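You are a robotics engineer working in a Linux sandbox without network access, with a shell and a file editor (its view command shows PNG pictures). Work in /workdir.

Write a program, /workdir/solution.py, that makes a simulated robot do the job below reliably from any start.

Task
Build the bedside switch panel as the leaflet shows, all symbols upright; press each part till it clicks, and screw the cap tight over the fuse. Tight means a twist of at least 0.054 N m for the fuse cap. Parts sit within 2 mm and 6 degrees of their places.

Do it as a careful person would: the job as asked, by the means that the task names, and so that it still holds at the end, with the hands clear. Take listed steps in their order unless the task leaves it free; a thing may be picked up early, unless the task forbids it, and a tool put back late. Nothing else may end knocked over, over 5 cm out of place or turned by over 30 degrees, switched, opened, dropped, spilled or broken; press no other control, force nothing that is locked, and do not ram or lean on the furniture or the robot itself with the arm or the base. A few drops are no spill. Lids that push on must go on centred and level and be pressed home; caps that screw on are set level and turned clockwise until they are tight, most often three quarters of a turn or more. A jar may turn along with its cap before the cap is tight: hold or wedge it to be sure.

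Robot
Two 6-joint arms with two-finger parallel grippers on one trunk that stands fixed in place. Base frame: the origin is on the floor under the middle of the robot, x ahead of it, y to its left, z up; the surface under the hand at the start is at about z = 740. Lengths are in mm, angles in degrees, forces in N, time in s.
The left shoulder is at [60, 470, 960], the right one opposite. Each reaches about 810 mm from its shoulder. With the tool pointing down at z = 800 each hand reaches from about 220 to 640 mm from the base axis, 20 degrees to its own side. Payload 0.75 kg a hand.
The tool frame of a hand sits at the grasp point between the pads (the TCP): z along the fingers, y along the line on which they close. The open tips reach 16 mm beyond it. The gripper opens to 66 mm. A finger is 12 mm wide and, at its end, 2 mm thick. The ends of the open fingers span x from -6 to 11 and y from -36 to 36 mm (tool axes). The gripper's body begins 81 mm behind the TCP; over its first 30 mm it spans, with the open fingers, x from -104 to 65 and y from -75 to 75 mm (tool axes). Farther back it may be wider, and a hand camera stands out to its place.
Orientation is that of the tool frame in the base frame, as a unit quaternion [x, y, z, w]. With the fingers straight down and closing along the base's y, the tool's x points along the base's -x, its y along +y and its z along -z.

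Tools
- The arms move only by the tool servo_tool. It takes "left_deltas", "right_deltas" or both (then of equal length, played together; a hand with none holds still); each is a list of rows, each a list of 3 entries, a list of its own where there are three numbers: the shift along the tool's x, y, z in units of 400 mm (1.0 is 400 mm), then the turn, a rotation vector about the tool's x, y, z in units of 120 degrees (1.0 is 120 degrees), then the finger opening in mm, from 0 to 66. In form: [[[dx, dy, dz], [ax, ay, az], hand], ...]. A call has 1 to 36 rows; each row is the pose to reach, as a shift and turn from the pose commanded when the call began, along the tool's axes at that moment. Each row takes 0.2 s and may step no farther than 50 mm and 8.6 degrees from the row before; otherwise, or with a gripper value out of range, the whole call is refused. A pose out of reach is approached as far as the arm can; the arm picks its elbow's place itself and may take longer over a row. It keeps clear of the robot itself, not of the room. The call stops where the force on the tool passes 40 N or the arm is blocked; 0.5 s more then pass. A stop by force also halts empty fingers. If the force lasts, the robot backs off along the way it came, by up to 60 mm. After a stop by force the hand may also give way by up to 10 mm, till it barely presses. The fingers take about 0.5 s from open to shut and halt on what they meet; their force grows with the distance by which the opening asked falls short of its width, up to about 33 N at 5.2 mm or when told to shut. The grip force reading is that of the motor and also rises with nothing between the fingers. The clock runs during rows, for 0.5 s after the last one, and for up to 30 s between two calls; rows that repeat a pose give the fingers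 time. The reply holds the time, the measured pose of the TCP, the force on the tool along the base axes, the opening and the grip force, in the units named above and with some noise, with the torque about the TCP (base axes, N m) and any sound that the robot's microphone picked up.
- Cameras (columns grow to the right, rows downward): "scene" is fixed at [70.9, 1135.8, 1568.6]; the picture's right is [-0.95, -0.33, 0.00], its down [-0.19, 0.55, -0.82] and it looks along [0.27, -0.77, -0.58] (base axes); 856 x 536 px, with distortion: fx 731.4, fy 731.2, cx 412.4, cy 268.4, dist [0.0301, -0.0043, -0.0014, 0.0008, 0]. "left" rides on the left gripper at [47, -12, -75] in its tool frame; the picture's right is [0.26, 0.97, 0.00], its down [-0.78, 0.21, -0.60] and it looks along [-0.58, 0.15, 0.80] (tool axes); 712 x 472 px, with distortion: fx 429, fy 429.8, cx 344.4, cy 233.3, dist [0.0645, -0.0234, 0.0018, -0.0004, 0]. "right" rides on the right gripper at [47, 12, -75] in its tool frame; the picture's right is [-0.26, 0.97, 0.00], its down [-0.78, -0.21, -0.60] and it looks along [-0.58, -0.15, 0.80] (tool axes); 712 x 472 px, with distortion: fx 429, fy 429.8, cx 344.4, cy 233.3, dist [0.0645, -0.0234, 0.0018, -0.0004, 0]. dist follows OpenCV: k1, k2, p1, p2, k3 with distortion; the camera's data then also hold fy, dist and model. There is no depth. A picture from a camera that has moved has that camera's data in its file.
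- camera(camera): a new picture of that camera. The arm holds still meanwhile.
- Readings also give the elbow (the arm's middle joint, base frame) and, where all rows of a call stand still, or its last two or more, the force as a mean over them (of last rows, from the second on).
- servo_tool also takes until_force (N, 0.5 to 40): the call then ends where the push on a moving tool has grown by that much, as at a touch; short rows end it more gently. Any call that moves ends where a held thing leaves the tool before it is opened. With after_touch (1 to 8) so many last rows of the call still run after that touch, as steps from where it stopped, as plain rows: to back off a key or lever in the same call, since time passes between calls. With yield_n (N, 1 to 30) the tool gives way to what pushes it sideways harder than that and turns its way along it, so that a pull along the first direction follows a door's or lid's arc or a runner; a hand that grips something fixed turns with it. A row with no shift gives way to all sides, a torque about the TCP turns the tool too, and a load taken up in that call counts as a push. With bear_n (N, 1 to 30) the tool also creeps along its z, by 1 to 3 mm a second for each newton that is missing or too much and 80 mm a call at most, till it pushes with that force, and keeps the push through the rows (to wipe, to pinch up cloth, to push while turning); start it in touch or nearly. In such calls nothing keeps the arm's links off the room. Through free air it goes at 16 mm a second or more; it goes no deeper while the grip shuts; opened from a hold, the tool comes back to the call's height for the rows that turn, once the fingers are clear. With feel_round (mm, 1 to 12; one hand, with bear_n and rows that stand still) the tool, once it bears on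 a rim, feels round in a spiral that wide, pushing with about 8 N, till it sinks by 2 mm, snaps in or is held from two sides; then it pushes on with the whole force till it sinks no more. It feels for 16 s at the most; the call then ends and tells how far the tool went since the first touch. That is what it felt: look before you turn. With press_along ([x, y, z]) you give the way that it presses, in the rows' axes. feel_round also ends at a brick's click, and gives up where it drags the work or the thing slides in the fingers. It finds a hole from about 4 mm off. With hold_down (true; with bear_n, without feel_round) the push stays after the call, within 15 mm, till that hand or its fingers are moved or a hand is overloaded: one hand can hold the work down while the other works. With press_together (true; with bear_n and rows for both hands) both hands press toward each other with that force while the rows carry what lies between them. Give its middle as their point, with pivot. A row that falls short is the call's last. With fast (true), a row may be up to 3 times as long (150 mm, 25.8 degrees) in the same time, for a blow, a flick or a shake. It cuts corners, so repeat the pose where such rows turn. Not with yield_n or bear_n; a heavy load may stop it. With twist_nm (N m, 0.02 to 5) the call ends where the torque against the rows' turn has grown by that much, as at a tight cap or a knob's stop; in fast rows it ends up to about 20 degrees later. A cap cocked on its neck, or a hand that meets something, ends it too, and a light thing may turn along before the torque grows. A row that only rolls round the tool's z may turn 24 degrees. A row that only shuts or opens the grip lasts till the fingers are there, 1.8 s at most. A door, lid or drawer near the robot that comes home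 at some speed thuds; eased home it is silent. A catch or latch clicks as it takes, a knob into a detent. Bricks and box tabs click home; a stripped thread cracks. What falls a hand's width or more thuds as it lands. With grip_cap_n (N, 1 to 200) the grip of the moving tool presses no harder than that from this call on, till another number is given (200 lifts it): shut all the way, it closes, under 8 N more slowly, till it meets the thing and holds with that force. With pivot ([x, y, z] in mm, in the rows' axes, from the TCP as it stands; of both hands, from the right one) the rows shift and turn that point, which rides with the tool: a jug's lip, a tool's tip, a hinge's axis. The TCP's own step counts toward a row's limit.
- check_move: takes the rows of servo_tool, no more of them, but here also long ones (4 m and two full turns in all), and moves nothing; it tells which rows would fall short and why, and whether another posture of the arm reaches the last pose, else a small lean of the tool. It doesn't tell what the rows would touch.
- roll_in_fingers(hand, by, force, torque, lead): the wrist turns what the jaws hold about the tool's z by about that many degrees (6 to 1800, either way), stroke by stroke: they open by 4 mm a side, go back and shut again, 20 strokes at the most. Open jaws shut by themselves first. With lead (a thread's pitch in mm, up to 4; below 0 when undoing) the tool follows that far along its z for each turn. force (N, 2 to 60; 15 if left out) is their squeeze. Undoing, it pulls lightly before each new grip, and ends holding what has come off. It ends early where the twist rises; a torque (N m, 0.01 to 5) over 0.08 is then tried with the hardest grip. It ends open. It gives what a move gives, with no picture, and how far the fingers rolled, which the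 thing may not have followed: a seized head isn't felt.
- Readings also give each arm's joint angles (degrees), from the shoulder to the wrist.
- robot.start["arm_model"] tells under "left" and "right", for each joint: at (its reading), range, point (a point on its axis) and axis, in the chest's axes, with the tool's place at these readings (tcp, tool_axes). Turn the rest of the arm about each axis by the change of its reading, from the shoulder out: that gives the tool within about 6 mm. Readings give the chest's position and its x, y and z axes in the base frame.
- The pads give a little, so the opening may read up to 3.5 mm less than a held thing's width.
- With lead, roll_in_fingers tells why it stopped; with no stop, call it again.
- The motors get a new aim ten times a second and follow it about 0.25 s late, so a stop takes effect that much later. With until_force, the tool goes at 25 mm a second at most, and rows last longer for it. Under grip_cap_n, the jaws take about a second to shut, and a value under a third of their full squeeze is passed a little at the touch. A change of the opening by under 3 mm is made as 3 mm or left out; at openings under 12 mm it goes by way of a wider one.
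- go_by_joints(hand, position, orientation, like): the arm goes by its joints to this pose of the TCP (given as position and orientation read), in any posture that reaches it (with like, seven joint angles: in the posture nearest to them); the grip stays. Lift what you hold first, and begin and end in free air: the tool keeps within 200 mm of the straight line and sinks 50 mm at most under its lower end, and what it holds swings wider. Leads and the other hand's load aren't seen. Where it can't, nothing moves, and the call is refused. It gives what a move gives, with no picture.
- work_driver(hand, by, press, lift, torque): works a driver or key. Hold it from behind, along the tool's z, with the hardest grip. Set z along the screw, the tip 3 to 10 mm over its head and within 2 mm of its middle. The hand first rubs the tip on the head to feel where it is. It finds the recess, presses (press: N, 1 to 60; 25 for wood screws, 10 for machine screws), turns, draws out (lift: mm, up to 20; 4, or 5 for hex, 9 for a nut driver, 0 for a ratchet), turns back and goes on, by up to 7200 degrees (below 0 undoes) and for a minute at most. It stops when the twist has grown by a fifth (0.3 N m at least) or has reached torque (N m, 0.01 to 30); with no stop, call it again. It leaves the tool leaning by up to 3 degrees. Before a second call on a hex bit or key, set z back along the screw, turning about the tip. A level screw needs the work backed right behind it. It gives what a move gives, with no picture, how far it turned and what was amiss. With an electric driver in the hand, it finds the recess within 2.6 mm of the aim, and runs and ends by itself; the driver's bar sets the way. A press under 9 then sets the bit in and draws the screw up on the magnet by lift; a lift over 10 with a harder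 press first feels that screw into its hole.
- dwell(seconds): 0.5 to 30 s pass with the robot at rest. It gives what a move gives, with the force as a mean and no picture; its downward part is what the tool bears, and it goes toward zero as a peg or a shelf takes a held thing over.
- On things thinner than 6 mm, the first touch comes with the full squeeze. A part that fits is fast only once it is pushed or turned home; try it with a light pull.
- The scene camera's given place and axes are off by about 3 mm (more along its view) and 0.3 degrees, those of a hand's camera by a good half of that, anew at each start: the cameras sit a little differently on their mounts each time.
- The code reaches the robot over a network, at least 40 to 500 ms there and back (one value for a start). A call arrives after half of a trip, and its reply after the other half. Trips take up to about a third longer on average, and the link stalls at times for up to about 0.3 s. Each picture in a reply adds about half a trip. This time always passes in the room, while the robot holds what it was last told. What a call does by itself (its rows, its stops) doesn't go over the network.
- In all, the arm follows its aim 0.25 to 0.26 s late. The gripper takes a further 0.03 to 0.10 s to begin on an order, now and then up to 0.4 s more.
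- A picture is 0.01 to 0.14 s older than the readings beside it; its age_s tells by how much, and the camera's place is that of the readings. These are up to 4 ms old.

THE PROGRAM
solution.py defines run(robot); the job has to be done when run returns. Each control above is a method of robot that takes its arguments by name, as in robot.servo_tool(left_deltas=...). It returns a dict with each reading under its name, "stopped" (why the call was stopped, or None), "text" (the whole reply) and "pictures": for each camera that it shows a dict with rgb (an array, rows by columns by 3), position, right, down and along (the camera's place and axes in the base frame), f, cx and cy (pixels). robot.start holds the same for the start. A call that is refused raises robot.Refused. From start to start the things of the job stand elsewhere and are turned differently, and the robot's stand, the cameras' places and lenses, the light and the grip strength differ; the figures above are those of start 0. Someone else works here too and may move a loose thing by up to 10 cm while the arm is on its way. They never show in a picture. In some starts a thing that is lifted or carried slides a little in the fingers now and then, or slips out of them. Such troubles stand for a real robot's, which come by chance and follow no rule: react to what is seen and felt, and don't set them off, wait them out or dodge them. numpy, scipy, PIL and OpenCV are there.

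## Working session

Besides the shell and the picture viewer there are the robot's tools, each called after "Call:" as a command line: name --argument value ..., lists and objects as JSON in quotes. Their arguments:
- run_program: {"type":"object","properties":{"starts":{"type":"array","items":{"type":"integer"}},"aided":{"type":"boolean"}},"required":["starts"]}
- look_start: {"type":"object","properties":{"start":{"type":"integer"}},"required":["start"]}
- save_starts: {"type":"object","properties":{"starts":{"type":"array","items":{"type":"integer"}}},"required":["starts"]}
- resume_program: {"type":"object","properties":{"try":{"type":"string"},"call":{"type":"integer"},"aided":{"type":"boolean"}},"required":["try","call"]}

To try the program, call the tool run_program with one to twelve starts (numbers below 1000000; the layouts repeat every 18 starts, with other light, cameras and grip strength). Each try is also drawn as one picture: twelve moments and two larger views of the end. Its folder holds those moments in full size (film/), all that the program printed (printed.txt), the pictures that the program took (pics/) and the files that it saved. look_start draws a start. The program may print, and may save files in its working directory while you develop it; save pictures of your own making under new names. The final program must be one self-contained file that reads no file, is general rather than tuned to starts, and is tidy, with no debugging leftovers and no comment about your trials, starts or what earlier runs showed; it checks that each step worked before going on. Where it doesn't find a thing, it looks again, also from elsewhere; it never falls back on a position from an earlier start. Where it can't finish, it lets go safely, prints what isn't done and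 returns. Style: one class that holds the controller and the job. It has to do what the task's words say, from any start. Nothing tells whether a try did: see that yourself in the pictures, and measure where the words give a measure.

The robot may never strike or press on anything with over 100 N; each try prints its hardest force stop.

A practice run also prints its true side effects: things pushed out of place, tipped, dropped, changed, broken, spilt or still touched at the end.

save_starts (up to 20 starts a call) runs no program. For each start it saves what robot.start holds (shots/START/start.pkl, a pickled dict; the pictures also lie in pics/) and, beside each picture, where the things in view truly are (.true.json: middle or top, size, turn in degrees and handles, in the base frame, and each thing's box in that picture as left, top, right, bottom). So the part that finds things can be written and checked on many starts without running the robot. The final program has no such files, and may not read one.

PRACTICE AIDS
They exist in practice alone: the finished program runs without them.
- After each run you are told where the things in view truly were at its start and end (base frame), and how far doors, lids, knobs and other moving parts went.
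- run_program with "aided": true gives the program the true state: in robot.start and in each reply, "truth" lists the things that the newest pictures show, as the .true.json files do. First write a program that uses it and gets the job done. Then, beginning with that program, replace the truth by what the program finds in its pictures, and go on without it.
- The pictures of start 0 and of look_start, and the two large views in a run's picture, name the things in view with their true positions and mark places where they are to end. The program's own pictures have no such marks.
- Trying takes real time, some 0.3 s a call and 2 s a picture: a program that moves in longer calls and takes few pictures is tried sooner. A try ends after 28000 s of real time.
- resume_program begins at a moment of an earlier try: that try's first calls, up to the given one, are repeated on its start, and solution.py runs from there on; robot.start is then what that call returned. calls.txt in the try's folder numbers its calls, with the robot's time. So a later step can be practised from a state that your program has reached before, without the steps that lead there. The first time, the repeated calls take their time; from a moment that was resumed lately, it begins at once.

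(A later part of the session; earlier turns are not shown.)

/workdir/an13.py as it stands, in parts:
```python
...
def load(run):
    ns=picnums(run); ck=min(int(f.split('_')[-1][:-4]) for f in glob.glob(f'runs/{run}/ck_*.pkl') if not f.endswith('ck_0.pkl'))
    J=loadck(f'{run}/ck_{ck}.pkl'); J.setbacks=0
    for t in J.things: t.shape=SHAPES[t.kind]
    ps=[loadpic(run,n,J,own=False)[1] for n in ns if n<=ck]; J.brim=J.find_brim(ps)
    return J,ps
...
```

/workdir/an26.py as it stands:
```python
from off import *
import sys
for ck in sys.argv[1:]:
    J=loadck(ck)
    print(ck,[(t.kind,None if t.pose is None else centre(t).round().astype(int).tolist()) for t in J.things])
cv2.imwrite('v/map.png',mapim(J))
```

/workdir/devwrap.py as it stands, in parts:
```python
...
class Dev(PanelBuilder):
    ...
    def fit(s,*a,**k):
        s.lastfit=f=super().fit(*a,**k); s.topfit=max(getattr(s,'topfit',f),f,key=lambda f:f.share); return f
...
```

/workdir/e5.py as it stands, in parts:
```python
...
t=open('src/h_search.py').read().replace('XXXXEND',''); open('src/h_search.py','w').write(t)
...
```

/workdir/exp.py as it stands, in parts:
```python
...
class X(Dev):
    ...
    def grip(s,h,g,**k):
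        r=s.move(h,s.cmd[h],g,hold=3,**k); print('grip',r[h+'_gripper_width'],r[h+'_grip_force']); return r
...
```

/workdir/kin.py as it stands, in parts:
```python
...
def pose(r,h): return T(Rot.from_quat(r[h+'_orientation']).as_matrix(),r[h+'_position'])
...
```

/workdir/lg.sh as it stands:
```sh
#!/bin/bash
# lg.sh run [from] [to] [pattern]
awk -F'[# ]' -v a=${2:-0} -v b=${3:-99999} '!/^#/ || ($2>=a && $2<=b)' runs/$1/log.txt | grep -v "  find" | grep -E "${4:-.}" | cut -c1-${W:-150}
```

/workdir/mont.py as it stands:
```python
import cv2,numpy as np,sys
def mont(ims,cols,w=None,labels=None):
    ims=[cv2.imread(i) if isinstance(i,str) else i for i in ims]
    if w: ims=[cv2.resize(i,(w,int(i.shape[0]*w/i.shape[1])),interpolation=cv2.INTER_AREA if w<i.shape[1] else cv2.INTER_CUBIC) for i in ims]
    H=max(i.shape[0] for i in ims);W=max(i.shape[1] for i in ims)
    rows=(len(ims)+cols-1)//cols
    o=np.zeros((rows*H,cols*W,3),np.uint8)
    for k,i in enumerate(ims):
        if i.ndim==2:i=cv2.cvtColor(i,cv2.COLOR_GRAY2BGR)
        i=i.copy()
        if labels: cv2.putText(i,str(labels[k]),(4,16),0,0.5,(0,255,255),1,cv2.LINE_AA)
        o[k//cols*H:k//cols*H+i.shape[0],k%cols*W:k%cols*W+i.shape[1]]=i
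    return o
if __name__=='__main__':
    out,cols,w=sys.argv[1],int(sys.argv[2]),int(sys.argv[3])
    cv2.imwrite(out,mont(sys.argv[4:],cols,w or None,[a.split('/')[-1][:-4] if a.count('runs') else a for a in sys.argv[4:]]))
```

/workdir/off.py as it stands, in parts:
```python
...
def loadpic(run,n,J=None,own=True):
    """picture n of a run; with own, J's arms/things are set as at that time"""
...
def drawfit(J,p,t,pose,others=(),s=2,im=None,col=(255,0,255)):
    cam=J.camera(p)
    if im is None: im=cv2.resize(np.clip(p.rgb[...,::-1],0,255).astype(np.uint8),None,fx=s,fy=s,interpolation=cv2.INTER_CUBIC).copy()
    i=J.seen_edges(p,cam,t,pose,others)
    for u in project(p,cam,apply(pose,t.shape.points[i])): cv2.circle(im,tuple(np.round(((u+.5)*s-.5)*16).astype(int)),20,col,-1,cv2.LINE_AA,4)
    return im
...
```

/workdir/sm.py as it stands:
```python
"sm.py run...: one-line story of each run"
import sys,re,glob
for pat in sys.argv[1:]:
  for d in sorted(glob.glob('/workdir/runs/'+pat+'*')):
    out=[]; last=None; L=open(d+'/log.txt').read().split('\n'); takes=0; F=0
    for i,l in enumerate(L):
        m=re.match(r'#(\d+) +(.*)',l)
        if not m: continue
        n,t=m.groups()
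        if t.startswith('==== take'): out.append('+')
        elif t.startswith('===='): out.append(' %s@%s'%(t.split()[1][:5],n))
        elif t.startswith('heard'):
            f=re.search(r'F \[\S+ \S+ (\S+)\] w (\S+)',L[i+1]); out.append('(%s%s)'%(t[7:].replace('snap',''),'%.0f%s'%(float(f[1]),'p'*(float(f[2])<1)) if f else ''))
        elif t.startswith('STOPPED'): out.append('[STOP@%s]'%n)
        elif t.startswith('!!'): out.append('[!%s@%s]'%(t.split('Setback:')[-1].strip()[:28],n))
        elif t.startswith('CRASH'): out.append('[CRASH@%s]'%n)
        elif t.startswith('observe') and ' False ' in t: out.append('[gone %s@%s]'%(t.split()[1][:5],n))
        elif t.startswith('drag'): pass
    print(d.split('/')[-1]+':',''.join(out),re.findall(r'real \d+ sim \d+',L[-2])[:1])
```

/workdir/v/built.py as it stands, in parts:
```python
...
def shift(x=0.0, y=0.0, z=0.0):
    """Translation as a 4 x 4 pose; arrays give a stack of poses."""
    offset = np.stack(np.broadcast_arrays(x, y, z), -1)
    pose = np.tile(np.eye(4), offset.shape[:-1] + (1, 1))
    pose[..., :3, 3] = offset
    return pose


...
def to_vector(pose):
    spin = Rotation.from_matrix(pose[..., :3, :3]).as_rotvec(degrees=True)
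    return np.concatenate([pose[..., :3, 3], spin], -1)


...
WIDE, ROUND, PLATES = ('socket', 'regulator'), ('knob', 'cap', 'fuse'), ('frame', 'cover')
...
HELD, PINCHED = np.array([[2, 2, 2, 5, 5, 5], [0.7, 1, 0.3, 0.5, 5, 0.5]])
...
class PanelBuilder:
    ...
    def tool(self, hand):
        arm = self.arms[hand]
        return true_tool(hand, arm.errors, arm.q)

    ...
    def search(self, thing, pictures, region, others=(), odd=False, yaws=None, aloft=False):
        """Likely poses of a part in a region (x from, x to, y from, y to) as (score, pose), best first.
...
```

```bash
cd /workdir; python3 sm.py 074; grep FINAL runs/074*/log.txt
```

```text
074_start42:  surve@0 base@75+++++ frame@183 inser@190(24) light@206+ inser@228(28p) light@258+ inser@277(25) lamp@294+ inser@317(20) cooli@332++ inser@364(27) regul@380 inser@388(23) socke@404 inser@418(25) charg@436[gone charg@439][gone charg@453][gone charg@463][gone charg@521][gone charg@523][gone charg@533][gone charg@591][!it could not be made out@591]+[gone charg@593][gone charg@603][gone charg@669][gone charg@671][gone charg@681][gone charg@685][!it could not be made out@751]+[gone charg@755][gone charg@765][gone charg@823][gone charg@825][gone charg@835][gone charg@893][gone charg@895][gone charg@905][!it could not be made out@955]+[gone charg@963][!it could not be made out@985]+[gone charg@997][gone charg@1007][gone charg@1011][!it could not be made out@1079]+[gone charg@1081][gone charg@1091][gone charg@1157][gone charg@1159][gone charg@1169][!it could not be made out@1235]+[gone charg@1247][!it could not be made out@1259] clear@1259 end@1261 end@1261 ['real 2235 sim 1973']
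074_start43:  surve@0 base@75+++++ frame@176+ inser@203(25) light@221++ inser@252(22) light@269++ inser@303(24p) lamp@332++ inser@366(27) cooli@384 inser@391(22) regul@408 inser@414(37p) socke@443 inser@450(19) charg@469+ inser@487(28) priva@504+ inser@523(20) house@542+ inser@560(30p) holde@589++ inser@622[STOP@654](0p) cover@655+ inser@678(23p) fuse@705 inser@710 cap@733++ inser@773 turn@781 knob@913 inser@919(18) clear@932 end@936 end@936 ['real 2043 sim 1699']
074_start44:  surve@0 base@75+++++++++ frame@310 inser@319(26) light@336+ inser@361(22) light@378+ inser@398(32p) lamp@428+ inser@448(25)(pop)() cooli@469 inser@477(14) regul@494 inser@501(24) socke@520 inser@532(34p) charg@560 inser@577(23) priva@595++ inser@631(18) house@648+ inser@670(22) holde@687 inser@695(20) cover@711+ inser@733(25p) fuse@757 inser@765 cap@778 inser@787 turn@795 knob@921 inser@929(13) clear@945 end@949 end@949 ['real 2017 sim 1685']
074_start45:  surve@0 base@75+++++++ frame@212 inser@221(31p) light@254 inser@262(24) light@282++ inser@315(25) lamp@332+ inser@351(24p) cooli@379 inser@385(25p) regul@414 inser@420(26) socke@436 inser@442[!it does not go down@466][gone socke@476][gone socke@531][gone socke@535][gone socke@539][gone socke@543][gone socke@547][gone socke@597][gone socke@601][gone socke@605][!it is nowhere to be seen@605][gone socke@661][gone socke@665][gone socke@669][gone socke@673][gone socke@677][gone socke@727][gone socke@731][gone socke@735][gone socke@739]+[!there is no way to take it@743][gone socke@749][gone socke@759]+[!there is no way to take it@767][gone socke@773]+[!there is no way to take it@787][gone socke@793][gone socke@803][gone socke@807][gone socke@811]+[!there is no way to take it@871][gone socke@877][gone socke@887]+[!there is no way to take it@895][gone socke@901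] end@917 end@917 ['real 1943 sim 1606']
runs/074_start43/log.txt:#934 FINAL []
runs/074_start44/log.txt:#947 FINAL []
```

```bash
cd /workdir; W=150 ./lg.sh 074_start42 436 530 | grep -v slide | head -14; echo; W=140 ./lg.sh 074_start45 442 490; grep charger runs/074_start42/log.txt | head -8 | cut -c1-150
```

```text
#436 ==== charger real 916 sim 715
#436   plan charger right lean 0 q [40.0 37.0 95.0 -2.0 49.0 -123.0] -> [452.3 -171.7 9.5] y120.0 t86.0 1.9s
#439   observe charger False 0.07/19 [433.9 -195.6 9.5] y-21.3 t86.0  moved 0.0 0.0 | true holder d=[7.6 70.0 -0.5] y140 t86 z739.0
#449   observe charger True 0.63/223 [318.9 -157.7 9.5] y34.7 t86.0  moved 0.3 0.2 | true charger d=[3.2 0.5 -0.5] y34 t86 z739.0
#449   plan charger right lean 0 q [52.0 28.0 113.0 -2.0 40.0 14.0] -> [452.3 -171.7 9.5] y120.0 t86.0 1.9s
#451   observe charger True 0.62/87 [280.1 -199.5 0.0] y-40.0 t0.0 known moved 57.7 108.9 | true housekeeping d=[3.1 -0.5 -2.6] y-40 t0 z740.0
#451   plan charger right lean 10 q [46.0 22.0 121.0 13.0 40.0 -111.0] -> None 0.0s
#453   observe charger False 0.44/94 [280.1 -199.5 0.0] y-40.0 t0.0 known moved 0.0 0.0 | true housekeeping d=[3.1 -0.5 -2.6] y-40 t0 z740.0
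#463   observe charger False 0.44/147 [227.6 -160.2 0.0] y1.4 t0.0  moved 0.0 0.0 | true housekeeping d=[-49.4 38.8 -2.6] y-40 t0 z740.0
#513   observe charger True 0.65/222 [318.8 -157.5 9.5] y34.7 t86.0  moved 0.1 0.0 | true charger d=[3.2 0.7 -0.5] y34 t86 z739.0
#513   plan charger right lean 0 q [52.0 29.0 113.0 -2.0 40.0 14.0] -> [452.3 -171.7 9.5] y120.0 t86.0 2.0s
#515   observe charger True 0.62/86 [280.2 -198.8 0.0] y-40.5 t0.0  moved 57.3 109.2 | true housekeeping d=[3.2 0.2 -2.6] y-40 t0 z740.0
#515   plan charger right lean 10 q [46.0 22.0 120.0 13.0 40.0 -110.0] -> None 0.0s
#521   observe charger False 0.57/298 [280.2 -198.8 0.0] y-40.5 t0.0  moved 0.0 0.0 | true housekeeping d=[3.2 0.2 -2.6] y-40 t0 z740.0

#442 ==== insert socket real 1001 sim 779
#444   hold socket w 44.0 0.89/78 [-0.8 -0.8 -0.8 0.0 5.6 0.4] | true socket d=[1.6 1.8 -0.7] y-88 t0 z821.0
#444   aim 0.77/478 panel moved [-0.1 0.0 0.4 0.1 -0.1 -0.1]
#445     slide push 0.0 miss [-0.4 -0.1 -0.7] F [-4.4 8.8 -0.5] w 44.0
#446     slide push 0.0 miss [-0.3 -0.1 -0.7] F [-4.4 7.8 0.8] w 44.0
#447     slide push 0.0 miss [1.3 -0.8 -0.3] F [-0.2 -0.9 0.5] w 44.0
#448     slide push 0.0 miss [-0.5 1.0 -0.2] F [6.0 -10.7 -2.5] w 44.0
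#449     slide push 0.0 miss [0.6 0.4 0.0] F [-3.7 6.6 0.3] w 44.0
#450     slide push 0.0 miss [0.9 0.2 1.3] F [-1.7 3.1 7.2] w 44.0
#451     slide push 0.0 miss [1.3 -1.1 7.2] F [-0.5 0.5 11.3] w 44.0
#452     wiggle 4 miss [1.0 -4.9 3.2] F [3.0 -6.4 13.7]
#453     wiggle 6 miss [0.0 -2.8 2.3] F [-0.1 -2.5 11.4]
#454     slide push 2.0 miss [0.5 -2.7 10.9] F [-2.1 -0.2 19.5] w 44.0
#455     slide push 7.0 miss [0.6 -2.7 10.9] F [-3.7 2.0 24.2] w 44.0
#462     slide push 2.0 miss [1.7 -6.0 14.2] F [-0.5 -1.9 22.1] w 0.0
#463     wiggle 4 miss [1.5 -5.8 9.0] F [-0.9 0.4 16.6]
#464     wiggle 6 miss [1.4 -5.8 9.1] F [3.7 -6.6 18.1]
#465     wiggle 8 miss [1.4 -5.8 9.0] F [2.3 -5.5 18.2]
#466    press_on [-45.0 -35.0 67.4] gap 14.0 6 0
#466 !! SETBACK <run_path>.Setback: it does not go down
#476   observe socket False 0.24/138 [260.8 159.5 0.0] y0.1 t0.0  moved 0.0 0.0 | true housekeeping d=[-91.2 -50.5 -2.6] y97 t0 z740.0
#482   aloft socket False 0.38/157 off  
#436 ==== charger real 916 sim 715
#436   plan charger right lean 0 q [40.0 37.0 95.0 -2.0 49.0 -123.0] -> [452.3 -171.7 9.5] y120.0 t86.0 1.9s
#439   find charger False [433.9 -195.6 9.5] y-21.3 t86.0
#439   observe charger False 0.07/19 [433.9 -195.6 9.5] y-21.3 t86.0  moved 0.0 0.0 | true holder d=[7.6 70.0 -0.5] y140 t86 z739.0
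#449   find charger True [318.9 -157.7 9.5] y34.7 t86.0
#449   observe charger True 0.63/223 [318.9 -157.7 9.5] y34.7 t86.0  moved 0.3 0.2 | true charger d=[3.2 0.5 -0.5] y34 t86 z739.0
#449   plan charger right lean 0 q [52.0 28.0 113.0 -2.0 40.0 14.0] -> [452.3 -171.7 9.5] y120.0 t86.0 1.9s
#451   observe charger True 0.62/87 [280.1 -199.5 0.0] y-40.0 t0.0 known moved 57.7 108.9 | true housekeeping d=[3.1 -0.5 -2.6] y-40 t0 z740.0
```

```bash
cd /workdir; cat show.py | head -12; grep -n "housekeeping" runs/074_start42/log.txt | head -6 | cut -c1-150; python3 an26.py 074_start42/ck_436.pkl; python3 - <<'E'
import cv2,numpy as np
r=lambda s,n: cv2.resize(cv2.imread(f'/workdir/runs/074_start{s}/d/{n:04d}.png'),(570,378))
import glob
print([f[-8:-4] for f in sorted(glob.glob('/workdir/runs/074_start45/d/04[4-8]*.png'))])
cv2.imwrite('/workdir/v/m.png',np.vstack([np.hstack([r(42,451),r(45,444)]),np.hstack([r(45,478),r(45,482)])]))
E
```

```text
"show.py run n1 n2 ...: pictures with believed outlines -> v/m.png"
from off import *
run=sys.argv[1]; fs=[]
for n in sys.argv[2:]:
    raw=n.endswith('r'); n=int(n.rstrip('r'))
    J,p=loadpic(run,n)
    for a_h,a in J.arms.items():
        if a.held is not None: a.held.pose=J.tool(a_h)@inv(a.grip)
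    for t in J.parts:
        if t.fitted: t.pose=J.panel.pose@t.seat
    im=draw(J,p,[] if raw else [t for t in J.things if t.pose is not None]); fs.append('v/%d.png'%n); cv2.imwrite(fs[-1],im)
import subprocess; subprocess.run(['python3','mont.py','v/m.png',str(min(len(fs),3 if len(fs)!=4 else 2)),'712' if len(fs) in(1,2,4) else '600']+fs)
41:#133 ==== take housekeeping real 364 sim 246
42:#133   plan housekeeping right lean 40 q [49.0 45.0 90.0 56.0 46.0 65.0] -> [280.0 -200.0 0.0] y-40.0 t0.0 1.1s
43:#135   find housekeeping True [291.8 22.6 9.5] y117.8 t86.0
44:#135   observe housekeeping True 0.69/152 [291.8 22.6 9.5] y117.8 t86.0 known moved 0.1 0.1 | true housekeeping d=[1.9 0.3 -0.3] y117 t86 z739.0
45:#142   hold housekeeping w 43.9 0.81/122 [-2.0 -0.7 0.5 0.4 0.2 -0.2] | true housekeeping d=[3.1 -0.4 0.1] y-40 t0 z760.0
231:#451   observe charger True 0.62/87 [280.1 -199.5 0.0] y-40.0 t0.0 known moved 57.7 108.9 | true housekeeping d=[3.1 -0.5 -2.6] y-40 t0 z740.0
074_start42/ck_436.pkl [('base', [343, -14, 779]), ('block', [331, -324, 745]), ('frame', [343, -14, 792]), ('light', [372, 46, 794]), ('light', [374, 24, 794]), ('lamp', [377, 1, 794]), ('cooling', [379, -21, 794]), ('regulator', [383, -54, 798]), ('socket', [303, 27, 792]), ('charger', [420, -190, 751]), ('privacy', [460, 310, 751]), ('housekeeping', [280, -199, 757]), ('holder', [415, -259, 751]), ('cover', [547, -382, 745]), ('fuse', [374, -335, 756]), ('cap', [334, -206, 749]), ('knob', [494, -346, 752])]
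['0444', '0468', '0470', '0472', '0474', '0476', '0478', '0480', '0482', '0484', '0486', '0488']
```

View /workdir/v/m.png

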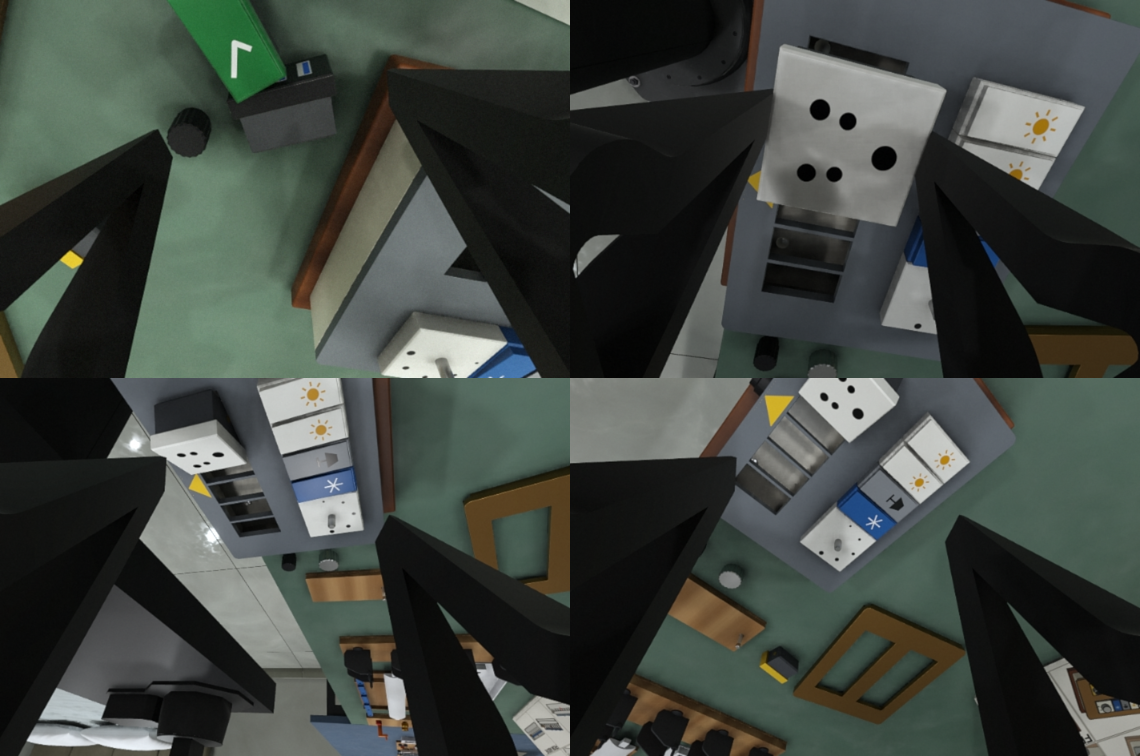

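```bash
cd /workdir; python3 - <<'E'
import re,glob,numpy as np,collections
S=collections.defaultdict(list)
for f in sorted(glob.glob('runs/0[67]*/log.txt')):
    if int(f[5:8])<62: continue
    first=False
    for l in open(f):
        if '====' in l: first=l.split()[2]=='insert'
        m=re.search(r'hold (\w+) w \S+ (\S+)/(\d+) \[(.*?)\] .*d=\[(\S+) (\S+) (\S+)\] y\S+ t(\d+)',l)
        if m and first:
            first=False; v=np.array(m[4].split(),float); S[m[1]].append((np.hypot(v[3],v[4])-int(m[8]),int(m[8]),round(v[3],1),round(v[4],1),f[5:16]+l.split()[0]))
for k,v in S.items():
    v.sort(key=lambda x:-abs(x[0])); e=np.array([x[0] for x in v]); print(k,len(v),'rms %.1f'%np.sqrt((e**2).mean()),'true rms %.1f'%np.sqrt(np.mean([x[1]**2 for x in v])),[(x[1],float(x[2]),float(x[3]),x[4]) for x in v[:4] if abs(x[0])>2.2])
E
cat > an41.py <<'E'
from off import *
ims=[]
for run,n in (('074_start45',444),('071_start32',536)):
    J,p=loadpic(run,n); h=p.hand; a=J.arms[h]; t=a.held; t.pose=J.tool(h)@inv(a.grip); pads=a.grip@shift(z=12); P0=t.pose
    im=drawfit(J,p,t,P0,s=2,col=(0,255,0))
    for reach in (7,4):
        f=J.fit(t,[p],HELD,P0,reach=reach,joint=pads); print(run,reach,round(f.share,2),f.count,to_vector(inv(a.grip)@inv(f.pose)@J.tool(h)),np.sqrt(np.diag(inv(f.stiff))))
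        if reach==7: im=drawfit(J,p,t,f.pose,s=2,im=im)
    ims.append(im[40:620,440:1000])
cv2.imwrite('v/m.png',np.hstack(ims))
E
python3 an41.py
```

```text
frame 47 rms 0.9 true rms 1.3 [(6, 0.0, 0.0, '067_start7/#314')]
light 82 rms 1.4 true rms 1.1 [(0, -1.3, 4.8, '072_start29#219'), (0, -0.7, 4.6, '071_start29#216'), (0, 0.5, 4.4, '066_start7/#431'), (1, 0.8, 4.8, '074_start45#264')]
lamp 41 rms 2.1 true rms 0.9 [(0, 1.7, 5.5, '074_start44#450'), (0, -2.1, 5.1, '068_start14#270'), (0, 1.4, 5.3, '066_start15#392'), (0, -0.2, 4.9, '069_start14#313')]
cooling 39 rms 1.3 true rms 0.8 [(0, 2.7, 1.9, '074_start45#387'), (0, 2.5, -1.9, '067_start7/#577'), (0, 2.2, 1.8, '064_start3/#416')]
regulator 38 rms 2.1 true rms 1.1 [(0, -0.6, 5.7, '066_start15#462'), (0, 0.0, 5.0, '072_start29#360'), (1, 0.4, 5.9, '071_start29#377'), (0, 0.4, 3.7, '062_start17#411')]
socket 39 rms 2.7 true rms 0.7 [(0, -0.0, 6.1, '072_start37#469'), (0, -0.1, 5.7, '070_start18#407'), (0, 0.0, 5.6, '074_start45#444'), (0, -0.4, 5.3, '072_start29#413')]
charger 36 rms 1.6 true rms 1.3 [(0, -5.0, 0.6, '069_start22#476'), (2, 3.2, -3.7, '071_start32#635'), (0, 0.6, -2.2, '064_start2/#555')]
privacy 35 rms 1.2 true rms 0.7 [(0, -1.1, -3.2, '073_start29#654'), (0, 1.3, 2.1, '074_start43#525')]
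housekeeping 35 rms 1.8 true rms 1.8 [(4, 1.5, -10.8, '069_start19#579'), (1, -1.7, 4.2, '068_start10#594'), (0, 2.8, 1.1, '070_start18#531'), (0, 0.8, -2.7, '072_start38#542')]
holder 36 rms 0.7 true rms 0.9 []
cover 33 rms 0.4 true rms 0.8 []
fuse 33 rms 1.5 true rms 0.6 [(0, -0.0, 2.8, '069_start19#729'), (0, 0.1, -2.7, '071_start35#826'), (0, 0.1, 2.4, '062_start13#648'), (0, -0.1, 2.3, '064_start3/#697')]
cap 32 rms 5.0 true rms 0.4 [(0, -3.6, 19.5, '066_start4/#686'), (0, -2.2, 15.9, '073_start40#727'), (1, -1.3, 5.6, '062_start13#673'), (0, -3.6, -1.5, '067_start7/#970')]
knob 32 rms 1.9 true rms 0.6 [(0, -2.4, -3.3, '066_start4/#897'), (0, -2.3, -1.7, '071_start34#843'), (0, -0.0, -2.6, '069_start14#975'), (0, 0.3, -2.5, '062_start16#891')]
074_start45 7 0.89 78 [-0.77 -0.78 -0.8   0.    5.6   0.39] [0.11 0.06 0.27 0.61 0.96 0.24]
074_start45 4 0.89 78 [-0.77 -0.77 -0.81 -0.    5.6   0.39] [0.11 0.06 0.26 0.61 0.96 0.24]
071_start32 7 0.86 79 [-1.19 -0.06 -0.92 -0.03  4.98  0.13] [0.13 0.07 0.26 0.61 0.92 0.24]
071_start32 4 0.86 79 [-1.2  -0.01 -0.89 -0.14  5.01  0.08] [0.12 0.07 0.26 0.61 0.92 0.23]
```

View /workdir/v/m.png

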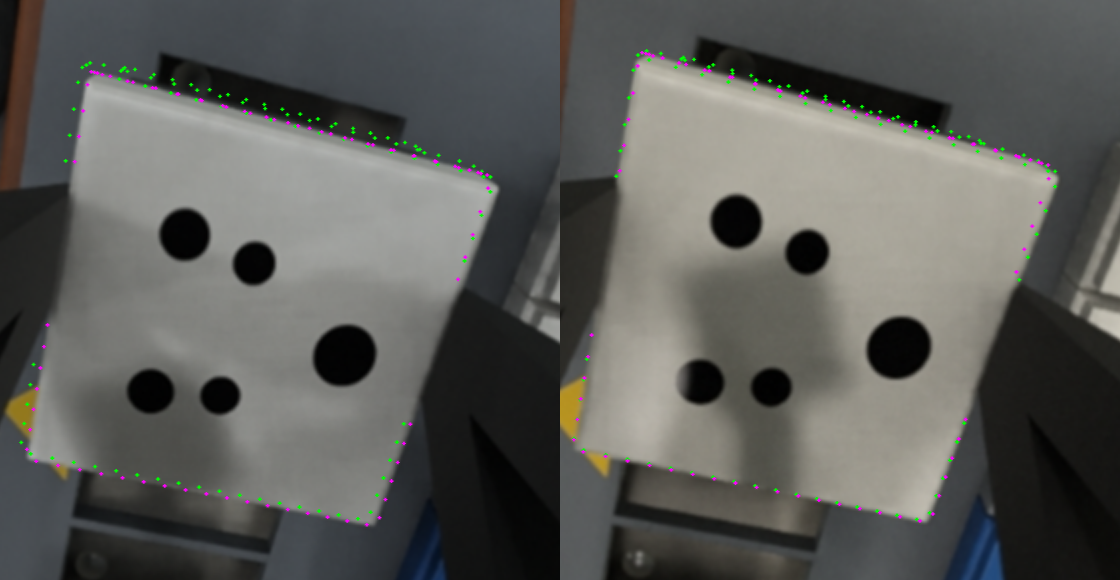

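```bash
cd /workdir; grep -E "observe socket|aloft" runs/074_start45/log.txt | sed -n '3,40p' | grep -E "True|aloft" | cut -c1-120 | head -8; cat > an42.py <<'E'
from off import *
import re
rows=[]
for f in sorted(glob.glob('runs/0[67]*/log.txt')):
    if int(f[5:8])<68: continue
    first=False
    for l in open(f):
        if '====' in l: first=l.split()[2]=='insert'
        m=re.search(r'#(\d+) +hold (\w+) .* t(\d+) z',l)
        if m and first and m[2] not in PLATES+('fuse',):
            first=False; run=f.split('/')[1]; J,p=loadpic(run,int(m[1])); h=p.hand; a=J.arms[h]; t=a.held; t.pose=P0=J.tool(h)@inv(a.grip); pads=a.grip@shift(z=12)
            r=[]
            for fr in (HELD,np.array([2,2,2,.3,.3,3]),np.array([2,2,2,.15,.15,3])):
                g=J.fit(t,[p],fr,P0,reach=7,joint=pads); r+=[g.share,np.degrees(np.arccos(min(1,g.pose[2,2])))]
            rows.append((run,int(m[1]),m[2],int(m[3]),*r))
pickle.dump(rows,open('v/holds.pkl','wb'))
E
timeout 560 python3 an42.py; python3 - <<'E'
import pickle,numpy as np
R=pickle.load(open('/workdir/v/holds.pkl','rb')); A=np.array([r[3:] for r in R]); print(len(A))
for k in (1,3,5): print('rms tilt err',np.sqrt(((A[:,k+1]-A[:,0])**2).mean()).round(2),'share<.6',(A[:,k]<.6).sum())
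for r in R:
    if r[3]>=3 or r[4]-r[6]>.12 or r[6]<.6: print(r[:4],np.round(r[4:],2))
E
```

```text
#482   aloft socket False 0.38/157 off  
#612   aloft socket False 0.52/230 off  
#743   observe socket True 0.46/292 [540.3 -564.6 -0.0] y0.4 t0.0 known moved 30.8 180.0 | true holder d=[39.3 -316.6 4.
#763   observe socket True 0.48/253 [541.6 -563.2 30.8] y0.4 t180.0  moved 0.8 0.2 | true holder d=[40.6 -315.2 4.4] y79
#783   observe socket True 0.48/257 [541.1 -563.2 30.8] y0.7 t180.0  moved 30.8 180.0 | true holder d=[40.1 -315.2 4.4] 
#818   aloft socket False 0.00/0 off  
#867   observe socket True 0.46/263 [541.6 -562.8 30.8] y0.5 t180.0  moved 30.9 180.0 | true holder d=[40.6 -314.8 4.4] 
#891   observe socket True 0.50/255 [541.6 -564.1 30.8] y0.6 t180.0  moved 0.4 0.3 | true holder d=[40.6 -316.1 4.4] y79
289
rms tilt err 1.99 share<.6 19
rms tilt err 0.81 share<.6 41
rms tilt err 0.81 share<.6 43
('068_start12', 366, 'lamp', 0) [0.61 2.37 0.56 0.09 0.56 0.06]
('068_start33', 709, 'cap', 0) [0.63 2.79 0.52 0.06 0.5  0.06]
('069_start14', 445, 'regulator', 5) [0.65 4.92 0.53 0.17 0.53 0.12]
('069_start14', 506, 'charger', 0) [0.8  1.77 0.55 0.24 0.51 0.05]
('069_start14', 571, 'privacy', 0) [0.77 1.42 0.63 0.4  0.63 0.29]
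('069_start14', 829, 'cap', 0) [0.49 1.18 0.51 0.15 0.48 0.18]
('069_start19', 358, 'lamp', 0) [0.52 1.44 0.49 0.49 0.5  0.52]
('069_start19', 399, 'cooling', 4) [0.68 5.   0.5  0.3  0.5  0.29]
('069_start19', 500, 'charger', 1) [0.72 1.76 0.57 0.36 0.56 0.33]
('069_start19', 552, 'privacy', 1) [0.63 0.95 0.58 0.39 0.58 0.33]
('069_start19', 579, 'housekeeping', 4) [0.58 4.31 0.53 0.19 0.53 0.13]
('069_start19', 750, 'cap', 0) [0.54 1.45 0.5  0.3  0.52 0.28]
('069_start26', 485, 'charger', 1) [0.8  3.08 0.53 0.56 0.49 0.41]
('069_start26', 697, 'cap', 0) [0.7  1.36 0.57 0.25 0.56 0.28]
('069_start26', 840, 'knob', 1) [0.76 2.49 0.62 0.29 0.61 0.33]
('070_start18', 456, 'charger', 1) [0.84 3.08 0.63 1.11 0.57 0.84]
('070_start18', 694, 'cap', 0) [0.69 3.35 0.55 0.15 0.52 0.17]
('070_start23', 443, 'charger', 1) [0.77 1.8  0.6  0.3  0.62 0.25]
('070_start23', 490, 'privacy', 0) [0.8  1.19 0.64 0.21 0.63 0.08]
('070_start23', 692, 'cap', 0) [0.53 1.76 0.47 0.16 0.47 0.16]
('070_start32', 283, 'light', 4) [0.71 0.66 0.78 0.34 0.77 0.26]
('070_start32', 329, 'light', 4) [0.67 3.4  0.75 0.34 0.75 0.33]
('071_start29', 305, 'lamp', 4) [0.74 1.49 0.75 0.21 0.75 0.25]
('071_start29', 400, 'socket', 4) [0.98 4.07 0.86 0.28 0.85 0.31]
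('071_start32', 635, 'charger', 2) [0.7  4.81 0.58 0.17 0.58 0.2 ]
('071_start32', 928, 'cap', 0) [0.57 0.77 0.52 0.1  0.52 0.09]
('071_start32', 1081, 'knob', 0) [0.57 2.99 0.53 0.48 0.52 0.46]
('071_start34', 684, 'cap', 0) [0.6  1.03 0.53 0.18 0.52 0.19]
('071_start35', 314, 'light', 1) [0.64 1.61 0.6  0.24 0.6  0.21]
('071_start35', 849, 'cap', 1) [0.61 4.04 0.51 0.13 0.52 0.14]
('071_start35', 1001, 'knob', 0) [0.73 1.74 0.6  0.46 0.61 0.42]
('072_start29', 413, 'socket', 0) [0.85 5.57 0.72 0.38 0.72 0.27]
('072_start29', 571, 'housekeeping', 3) [0.75 2.44 0.77 0.34 0.76 0.32]
('072_start36', 696, 'cap', 0) [0.72 3.21 0.53 0.3  0.47 0.32]
('072_start37', 522, 'charger', 1) [0.75 1.9  0.58 0.52 0.58 0.51]
('072_start37', 725, 'cap', 0) [0.63 1.23 0.59 0.05 0.61 0.06]
('072_start37', 876, 'knob', 1) [0.6  2.27 0.54 0.31 0.55 0.31]
('072_start38', 367, 'cooling', 0) [0.59 0.89 0.53 0.2  0.52 0.22]
('072_start38', 653, 'cap', 0) [0.58 2.85 0.56 0.24 0.55 0.21]
('073_start29', 385, 'light', 1) [0.64 1.11 0.6  1.15 0.6  1.13]
('073_start29', 1007, 'knob', 0) [0.62 1.3  0.55 0.53 0.55 0.53]
('073_start39', 533, 'privacy', 2) [0.75 3.48 0.59 0.63 0.55 0.48]
('073_start39', 706, 'cap', 0) [0.59 2.42 0.53 0.36 0.52 0.32]
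('073_start40', 385, 'cooling', 0) [0.77 1.21 0.64 0.33 0.63 0.23]
('073_start40', 727, 'cap', 0) [0.52 2.62 0.47 0.07 0.46 0.05]
('073_start41', 396, 'cooling', 1) [0.87 1.99 0.69 0.41 0.67 0.31]
('073_start41', 504, 'charger', 3) [0.8  4.35 0.49 0.2  0.48 0.1 ]
('073_start41', 577, 'housekeeping', 3) [0.67 1.93 0.78 0.14 0.78 0.1 ]
('073_start41', 712, 'cap', 0) [0.59 1.49 0.57 0.19 0.54 0.19]
('074_start43', 368, 'lamp', 0) [0.68 2.19 0.56 0.44 0.55 0.38]
('074_start43', 489, 'charger', 1) [0.63 1.98 0.55 0.22 0.54 0.22]
('074_start43', 775, 'cap', 0) [0.65 1.17 0.57 0.39 0.59 0.37]
('074_start43', 921, 'knob', 0) [0.68 2.85 0.57 0.36 0.51 0.31]
('074_start44', 579, 'charger', 0) [0.79 1.69 0.56 0.37 0.53 0.37]
('074_start44', 789, 'cap', 0) [0.68 2.18 0.54 0.28 0.57 0.33]
('074_start44', 931, 'knob', 0) [0.59 3.01 0.59 0.06 0.59 0.13]
```

```bash
cd /workdir && wc -l src/*.py && cat src/h_search.py
```

```text
   190 src/a_geometry.py
   269 src/b_shapes.py
   128 src/c_optics.py
    30 src/d_0init.py
   147 src/d_motion.py
    59 src/e_look.py
    62 src/f_fit.py
    59 src/g_calibrate.py
   207 src/h_search.py
    67 src/i_map.py
   141 src/j_plan.py
   338 src/k_handle.py
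   368 src/l_job.py
  2065 total
    # ------------------------------------------------------------ finding things by their colours

    def flatten(self, picture, image, xs, ys, height):
        """An image that belongs to a picture, as it falls on a level grid."""
        grid = np.array([[0, xs[1] - xs[0], xs[0]], [ys[1] - ys[0], 0, ys[0]], [0, 0, TABLE + height], [0, 0, 1]])
        return cv2.warpPerspective(image, picture.lens @ inv(self.camera(picture))[:3] @ grid, (len(ys), len(xs)),
                                   flags=cv2.INTER_LINEAR | cv2.WARP_INVERSE_MAP)

    def covered(self, picture, things):
        """Mask of the pixels that these things cover."""
        mask, camera = np.zeros_like(picture.mask), self.camera(picture)
        for thing in things:
            corners = apply(thing.pose, thing.shape.corners)
            if apply(inv(camera), corners)[:, 2].min() > 10:
                cv2.fillConvexPoly(mask, cv2.convexHull(np.int32(project(picture, camera, corners))), 1)
        return mask

    def search(self, thing, pictures, region, others=(), odd=False, yaws=None, aloft=False):
        """Likely poses of a part in a region (x from, x to, y from, y to) as (score, pose), best first.
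        odd: it may have fallen; aloft: it lies on the panel."""
        kind, shape = thing.kind, thing.shape
        step = np.clip(shape.radius / 10, 1.2, 4)
        half = int((shape.radius + 10) / step)
        span = np.arange(-half, half + 1) * step
        xs, ys = (np.arange(low + span[0], high - span[0], step) for low, high in (region[:2], region[2:]))
        pictures = [p for p in pictures if self.flatten(p, p.mask, xs[::4], ys[::4], 0).any()]
        masks = [p.mask * (1 - self.covered(p, [o for o in others if o.kind not in FLOORS])) for p in pictures]
        floors = [self.covered(p, [o for o in others if o.kind in FLOORS]) for p in pictures]

        @cache
        def layer(colour, height):
            total, seen = np.full((2, len(xs), len(ys)), 0.01, np.float32) * np.float32([0.3, 1])[:, None, None]
            for picture, mask, floor in zip(pictures, masks, floors):
                likes = picture.likes(colour)
                if colour == 'mat' and floor.any():
                    likes = np.maximum(likes, floor * np.max([picture.likes(c) for c in ('gold', 'wood', 'slate')], 0))
                likes = self.flatten(picture, mask * likes, xs, ys, height)
                if ys[-1] > self.brim:
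                    pale = self.flatten(picture, mask * picture.likes('pale'), xs, ys, height) * (ys > self.brim)
                    likes = np.maximum(likes, pale) if colour == 'mat' else likes * (1 - pale)
                total += likes
                seen += self.flatten(picture, mask, xs, ys, height)
            return total / seen

        def share(group, angle):
            spin = cv2.getRotationMatrix2D((half, half), float(angle), 1)
            return sum(cv2.filter2D(image, -1, cv2.warpAffine(np.float32(spots), spin, spots.shape))
                       for spots, image in group)[half:-half, half:-half]

        found = []
        lifts = (20, 45, 58, 68) if aloft else (0, 10) if kind in ROUND or odd and kind in MODULES else (0,)
        for rest, lift in product(rests(thing, odd), lifts):
            heights, solids = top_view(shape, rest, span, span)
            colours, levels = np.array([colour for colour, _ in shape.solids])[solids], np.round(heights / 5) * 5 + lift
            ring = abs(ndimage.distance_transform_edt(heights < 0) * step - 6) < 3.5
            around = 1 - layer(colours[heights == heights.max()][0], levels.max()) if aloft \
                else np.maximum(layer('mat', lift), layer('mat', levels.max()))
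            groups = [[(ring / ring.sum(), around)]]
            for colour in set(colours[heights > 0]):
                own = (colours == colour) & (heights > 0)
                spots = [own & (levels == level) for level in set(levels[own])]
                spots = [spot for spot in spots if spot.sum() > 0.15 * own.sum()]
                groups.append([(spot / np.sum(spots), layer(colour, levels[spot][0])) for spot in spots])
            angles = np.arange(0, 360, 4 if shape.radius > 50 else 10) if yaws is None else yaws
            angles = angles[:1] if kind in ROUND and rest[2, 2] > 0.99 else angles
            scores = np.array([np.prod([share(group, angle) + 0.15 for group in groups], 0) for angle in angles])
            best = scores.max(0) ** (1 / len(groups)) - 0.15
            peaks = (best > (0.55 if kind == 'cap' else 0.33)) & (best == ndimage.maximum_filter(best, half))
            for i, j in zip(*np.nonzero(peaks)):
                place = shift(xs[half + i], ys[half + j], TABLE + lift) @ turn('z', angles[scores[:, i, j].argmax()])
                trial = Record(shape=shape, pose=place @ rest)
                under = np.array([[*place[:2, 3], TABLE + 7]])
                gap = min((-depth_in(o.shape.planes, apply(inv(o.pose), under))[0] for o in others if o.kind in FLOORS),
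                          default=99)
                borne = aloft or gap < (4 if lift else 14 if 0.5 < rest[2, 2] < 0.9 else np.inf)
                if borne and not any(overlap(trial, o) for o in others if o.shape.radius > shape.radius / 2):
                    found.append((best[i, j], trial.pose))
        return sorted(found, key=lambda item: -item[0])

    def others(self, thing, pose=None):
        """The other loose things whose places are known; with a pose, only those near it."""
        return [other for other in self.things if other is not thing and other.pose is not None and not other.fitted
                and (thing is not self.block or other.kind != 'fuse')
                and (pose is None or norm(centre(other) - pose[:3, 3]) < 40 + thing.shape.radius + other.shape.radius)]

    def ribs(self, pose, pictures):
        """From -1 to 1: how the knob's look speaks for a pose. Its side is striped lengthwise; its ends are plain."""
        lying, votes = abs(pose[2, 2]) < 0.5, []
        angles = np.arctan2(pose[2, 1], pose[2, 0]) + np.linspace(-1, 1, 25) * (0.6 if lying else np.pi)
        rings = [(11, 4), (11, 7), (11, 10)] if lying else [(radius, 15 * (pose[2, 2] > 0)) for radius in (6, 7, 8)]
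        points = np.array([prism(radius * np.c_[np.cos(angles), np.sin(angles)], z) for radius, z in rings])
        for picture in pictures:
            pixels = project(picture, self.camera(picture), apply(pose, points))
            if shows(picture, pixels.reshape(-1, 2)).all():
                light = np.log(sample(picture.rgb, pixels).mean(-1) + 6)
                stripes, rest = np.diff(light.mean(0)).std(), np.diff(light - light.mean(0)).std()
                votes.append(np.clip((stripes - 2 * rest) / 0.04 if lying else 0.6 - stripes / 0.12, -1, 1))
        return np.mean(votes) if votes else 0.0

    def fit_near(self, thing, pictures, pose):
        """Fits a lying thing near a pose; a big one, whose parallel edges can mislead, from several beginnings."""
        others = self.others(thing, pose)
        best = self.fit(thing, pictures, FLAT, pose, others, reach=6)
        for x, y, yaw in sorted(product((0, -9, 9), (0, -9, 9), (0, -6, 6)), key=norm)[1:]:
            if best.share > 0.8 or thing.shape.radius < 50 or len(pictures) > 3:
                break
            fit = self.fit(thing, pictures, FLAT, pose @ shift(x, y) @ turn('z', yaw), others, reach=7)
            best = max(best, fit, key=lambda fit: fit.share * min(fit.count, 100))
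        if thing.kind == 'knob':
            best.share += 0.2 * self.ribs(best.pose, pictures)
        return best

    def trials(self, thing, pictures, region, odd=False, slack=0.0):
        """Poses that colours and edges speak for, as (merit, pose), best first; slack lets in poorer ones."""
        trials = []
        for score, pose in self.search(thing, pictures, region, self.others(thing), odd)[:20]:
            if trials and max(merit for merit, _ in trials) > 2 * score + 1.7 + slack:
                break
            fit = self.fit_near(thing, pictures, pose)
            if fit.count > 10 and fit.share > min(0.45 - slack / 8, 1.2 - score):
                trials.append((2 * score + 2 * fit.share * fit.count / (fit.count + 30), fit.pose))
        return sorted(trials, key=lambda trial: -trial[0])

    def find(self, thing, pictures, region, odd=False):
        """Gives a thing its likeliest pose in a region. False if none is good enough."""
        if thing.kind == 'fuse' and not thing.fallen:
            return self.find(self.block, pictures, np.add(region, (-50, 50, -50, 50))) and self.find_fuse(pictures)
        trials = self.trials(thing, pictures, region, odd)
        if not trials:
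            return False
        last, thing.pose = thing.pose, trials[0][1]
        if thing.known and last is not None:
            twins = thing.pose @ symmetries(thing)
            probes = [[0, 0], [0 if thing.kind in ROUND else 20, 0], [0, 20], [1, 1]]
            gaps = norm((twins - last) @ probes, axis=1).max(1)
            thing.pose, thing.known = twins[gaps.argmin()], gaps.min() < 8
        else:
            thing.known = False
        return True

    def share_out(self, pictures):
        """Finds all the modules that are not yet fitted, each at a place of its own."""
        things = [thing for thing in self.parts if thing.kind in MODULES and not thing.fitted]
        for thing in things:
            thing.pose, thing.known, thing.checked = None, False, False
        trials = [(merit, row, pose) for row, thing in enumerate(things)
                  for merit, pose in self.trials(thing, pictures, AREA, thing.fallen, 0.6)]
        places, poses, merits = [], {}, np.zeros((len(things), len(trials)))
        for merit, row, pose in sorted(trials, key=lambda trial: -trial[0]):
            places.append(apply(pose, things[row].shape.middle)[0])
            column = (norm(np.subtract(places, places[-1]), axis=1) < 27).argmax()
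            if not merits[row, column]:
                merits[row, column], poses[row, column] = merit, pose
        for row, column in zip(*linear_sum_assignment(merits, maximize=True)):
            things[row].pose = poses.get((row, column))

    def find_fuse(self, pictures):
        """Tells at which end of its block the fuse stands."""
        fuse = self.part('fuse')
        fit = max((self.fit(fuse, pictures, FLAT * [0.03, 0.03, 1, 1, 1, 0.001], self.block.pose @ shift(0, y, 4),
                            [self.block], reach=3) for y in (-44, 44)), key=lambda fit: fit.share * (fit.count > 10))
        if fit.share > 0.22:
            fuse.pose = fit.pose
        return fit.share > 0.22

    def stand_out(self, kind, pose, picture):
        """How well the marks of a kind of part show where they would be at a pose; None if that place is hidden."""
        (way, size, places), camera, tone = MARKS[kind], self.camera(picture), np.float32(picture.tone)
        places, colour = np.array(places), SHAPES[kind].solids[-1][0]
        spot = box(np.linspace(-5, 5, 11), np.linspace(-3, 3, 9), [0]) if way is PATTERN \
            else prism([*circle(0.45 * size), *circle(0.85 * size)], 0)
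        face = prism([*circle(5.5), *circle(7.5)], 0) if kind in ROUND \
            else box(np.linspace(-7, 7, 5), np.linspace(-18, 18, 13), places[:1, 2])
        face, marks = (project(picture, camera, apply(pose, points))
                       for points in (face, np.vstack(places[:, None] + spot)))
        facing = unit(camera[:3, 3] - pose[:3, 3]) @ pose[:3, 2] * (-1 if kind in ROUND else 1)
        if facing < 0.4 or not shows(picture, marks).all():
            return None
        plain, marks = np.median(sample(tone, face[None])[0, shows(picture, face)], 0), sample(tone, marks[None])[0]
        if likeness(np.r_[plain[:2], TONES[colour][3]], colour) < 0.03:
            return 0.0
        if way is PATTERN:
            return 3 * norm(marks - (spot + Z) @ np.linalg.lstsq(spot + Z, marks, rcond=None)[0], axis=1).mean()
        return (marks.mean(0) - plain) @ way

    def read_face(self, thing, picture):
        """Tells by its marks which part a thing is and which way round it lies. False if they don't show.
        A reading that goes against an earlier one has to be borne out by another."""
        alike = next(group for group in (NARROW, WIDE, [thing.kind]) if thing.kind in group)
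        flips = symmetries(thing)
        twins = [thing] + [part for part in self.parts if part.kind in alike and not part.fitted and part is not thing]
        readings = [(self.stand_out(twin.kind, pose, picture), twin, pose)
                    for twin, pose in product(twins, thing.pose @ flips)]
        readings = [reading for reading in readings if reading[0] is not None]
        if not readings:
            return False
        value, twin, pose = max(readings, key=lambda reading: reading[0])
        if thing.kind in ROUND:
            thing.pose, thing.known = pose if value > 0.2 else pose @ flips[1], True
        elif value > max(0.2, 2 * max((v for v, t, p in readings if t is twin and p is not pose), default=np.inf)):
            sure = not thing.known or twin is thing and apart(pose, thing.pose)[1] < 1
            thing.pose, thing.known, thing.checked = twin.pose, twin.known and sure, twin.checked
            twin.pose, twin.known, twin.checked = pose, sure, True
        else:
            return False
        return True
```

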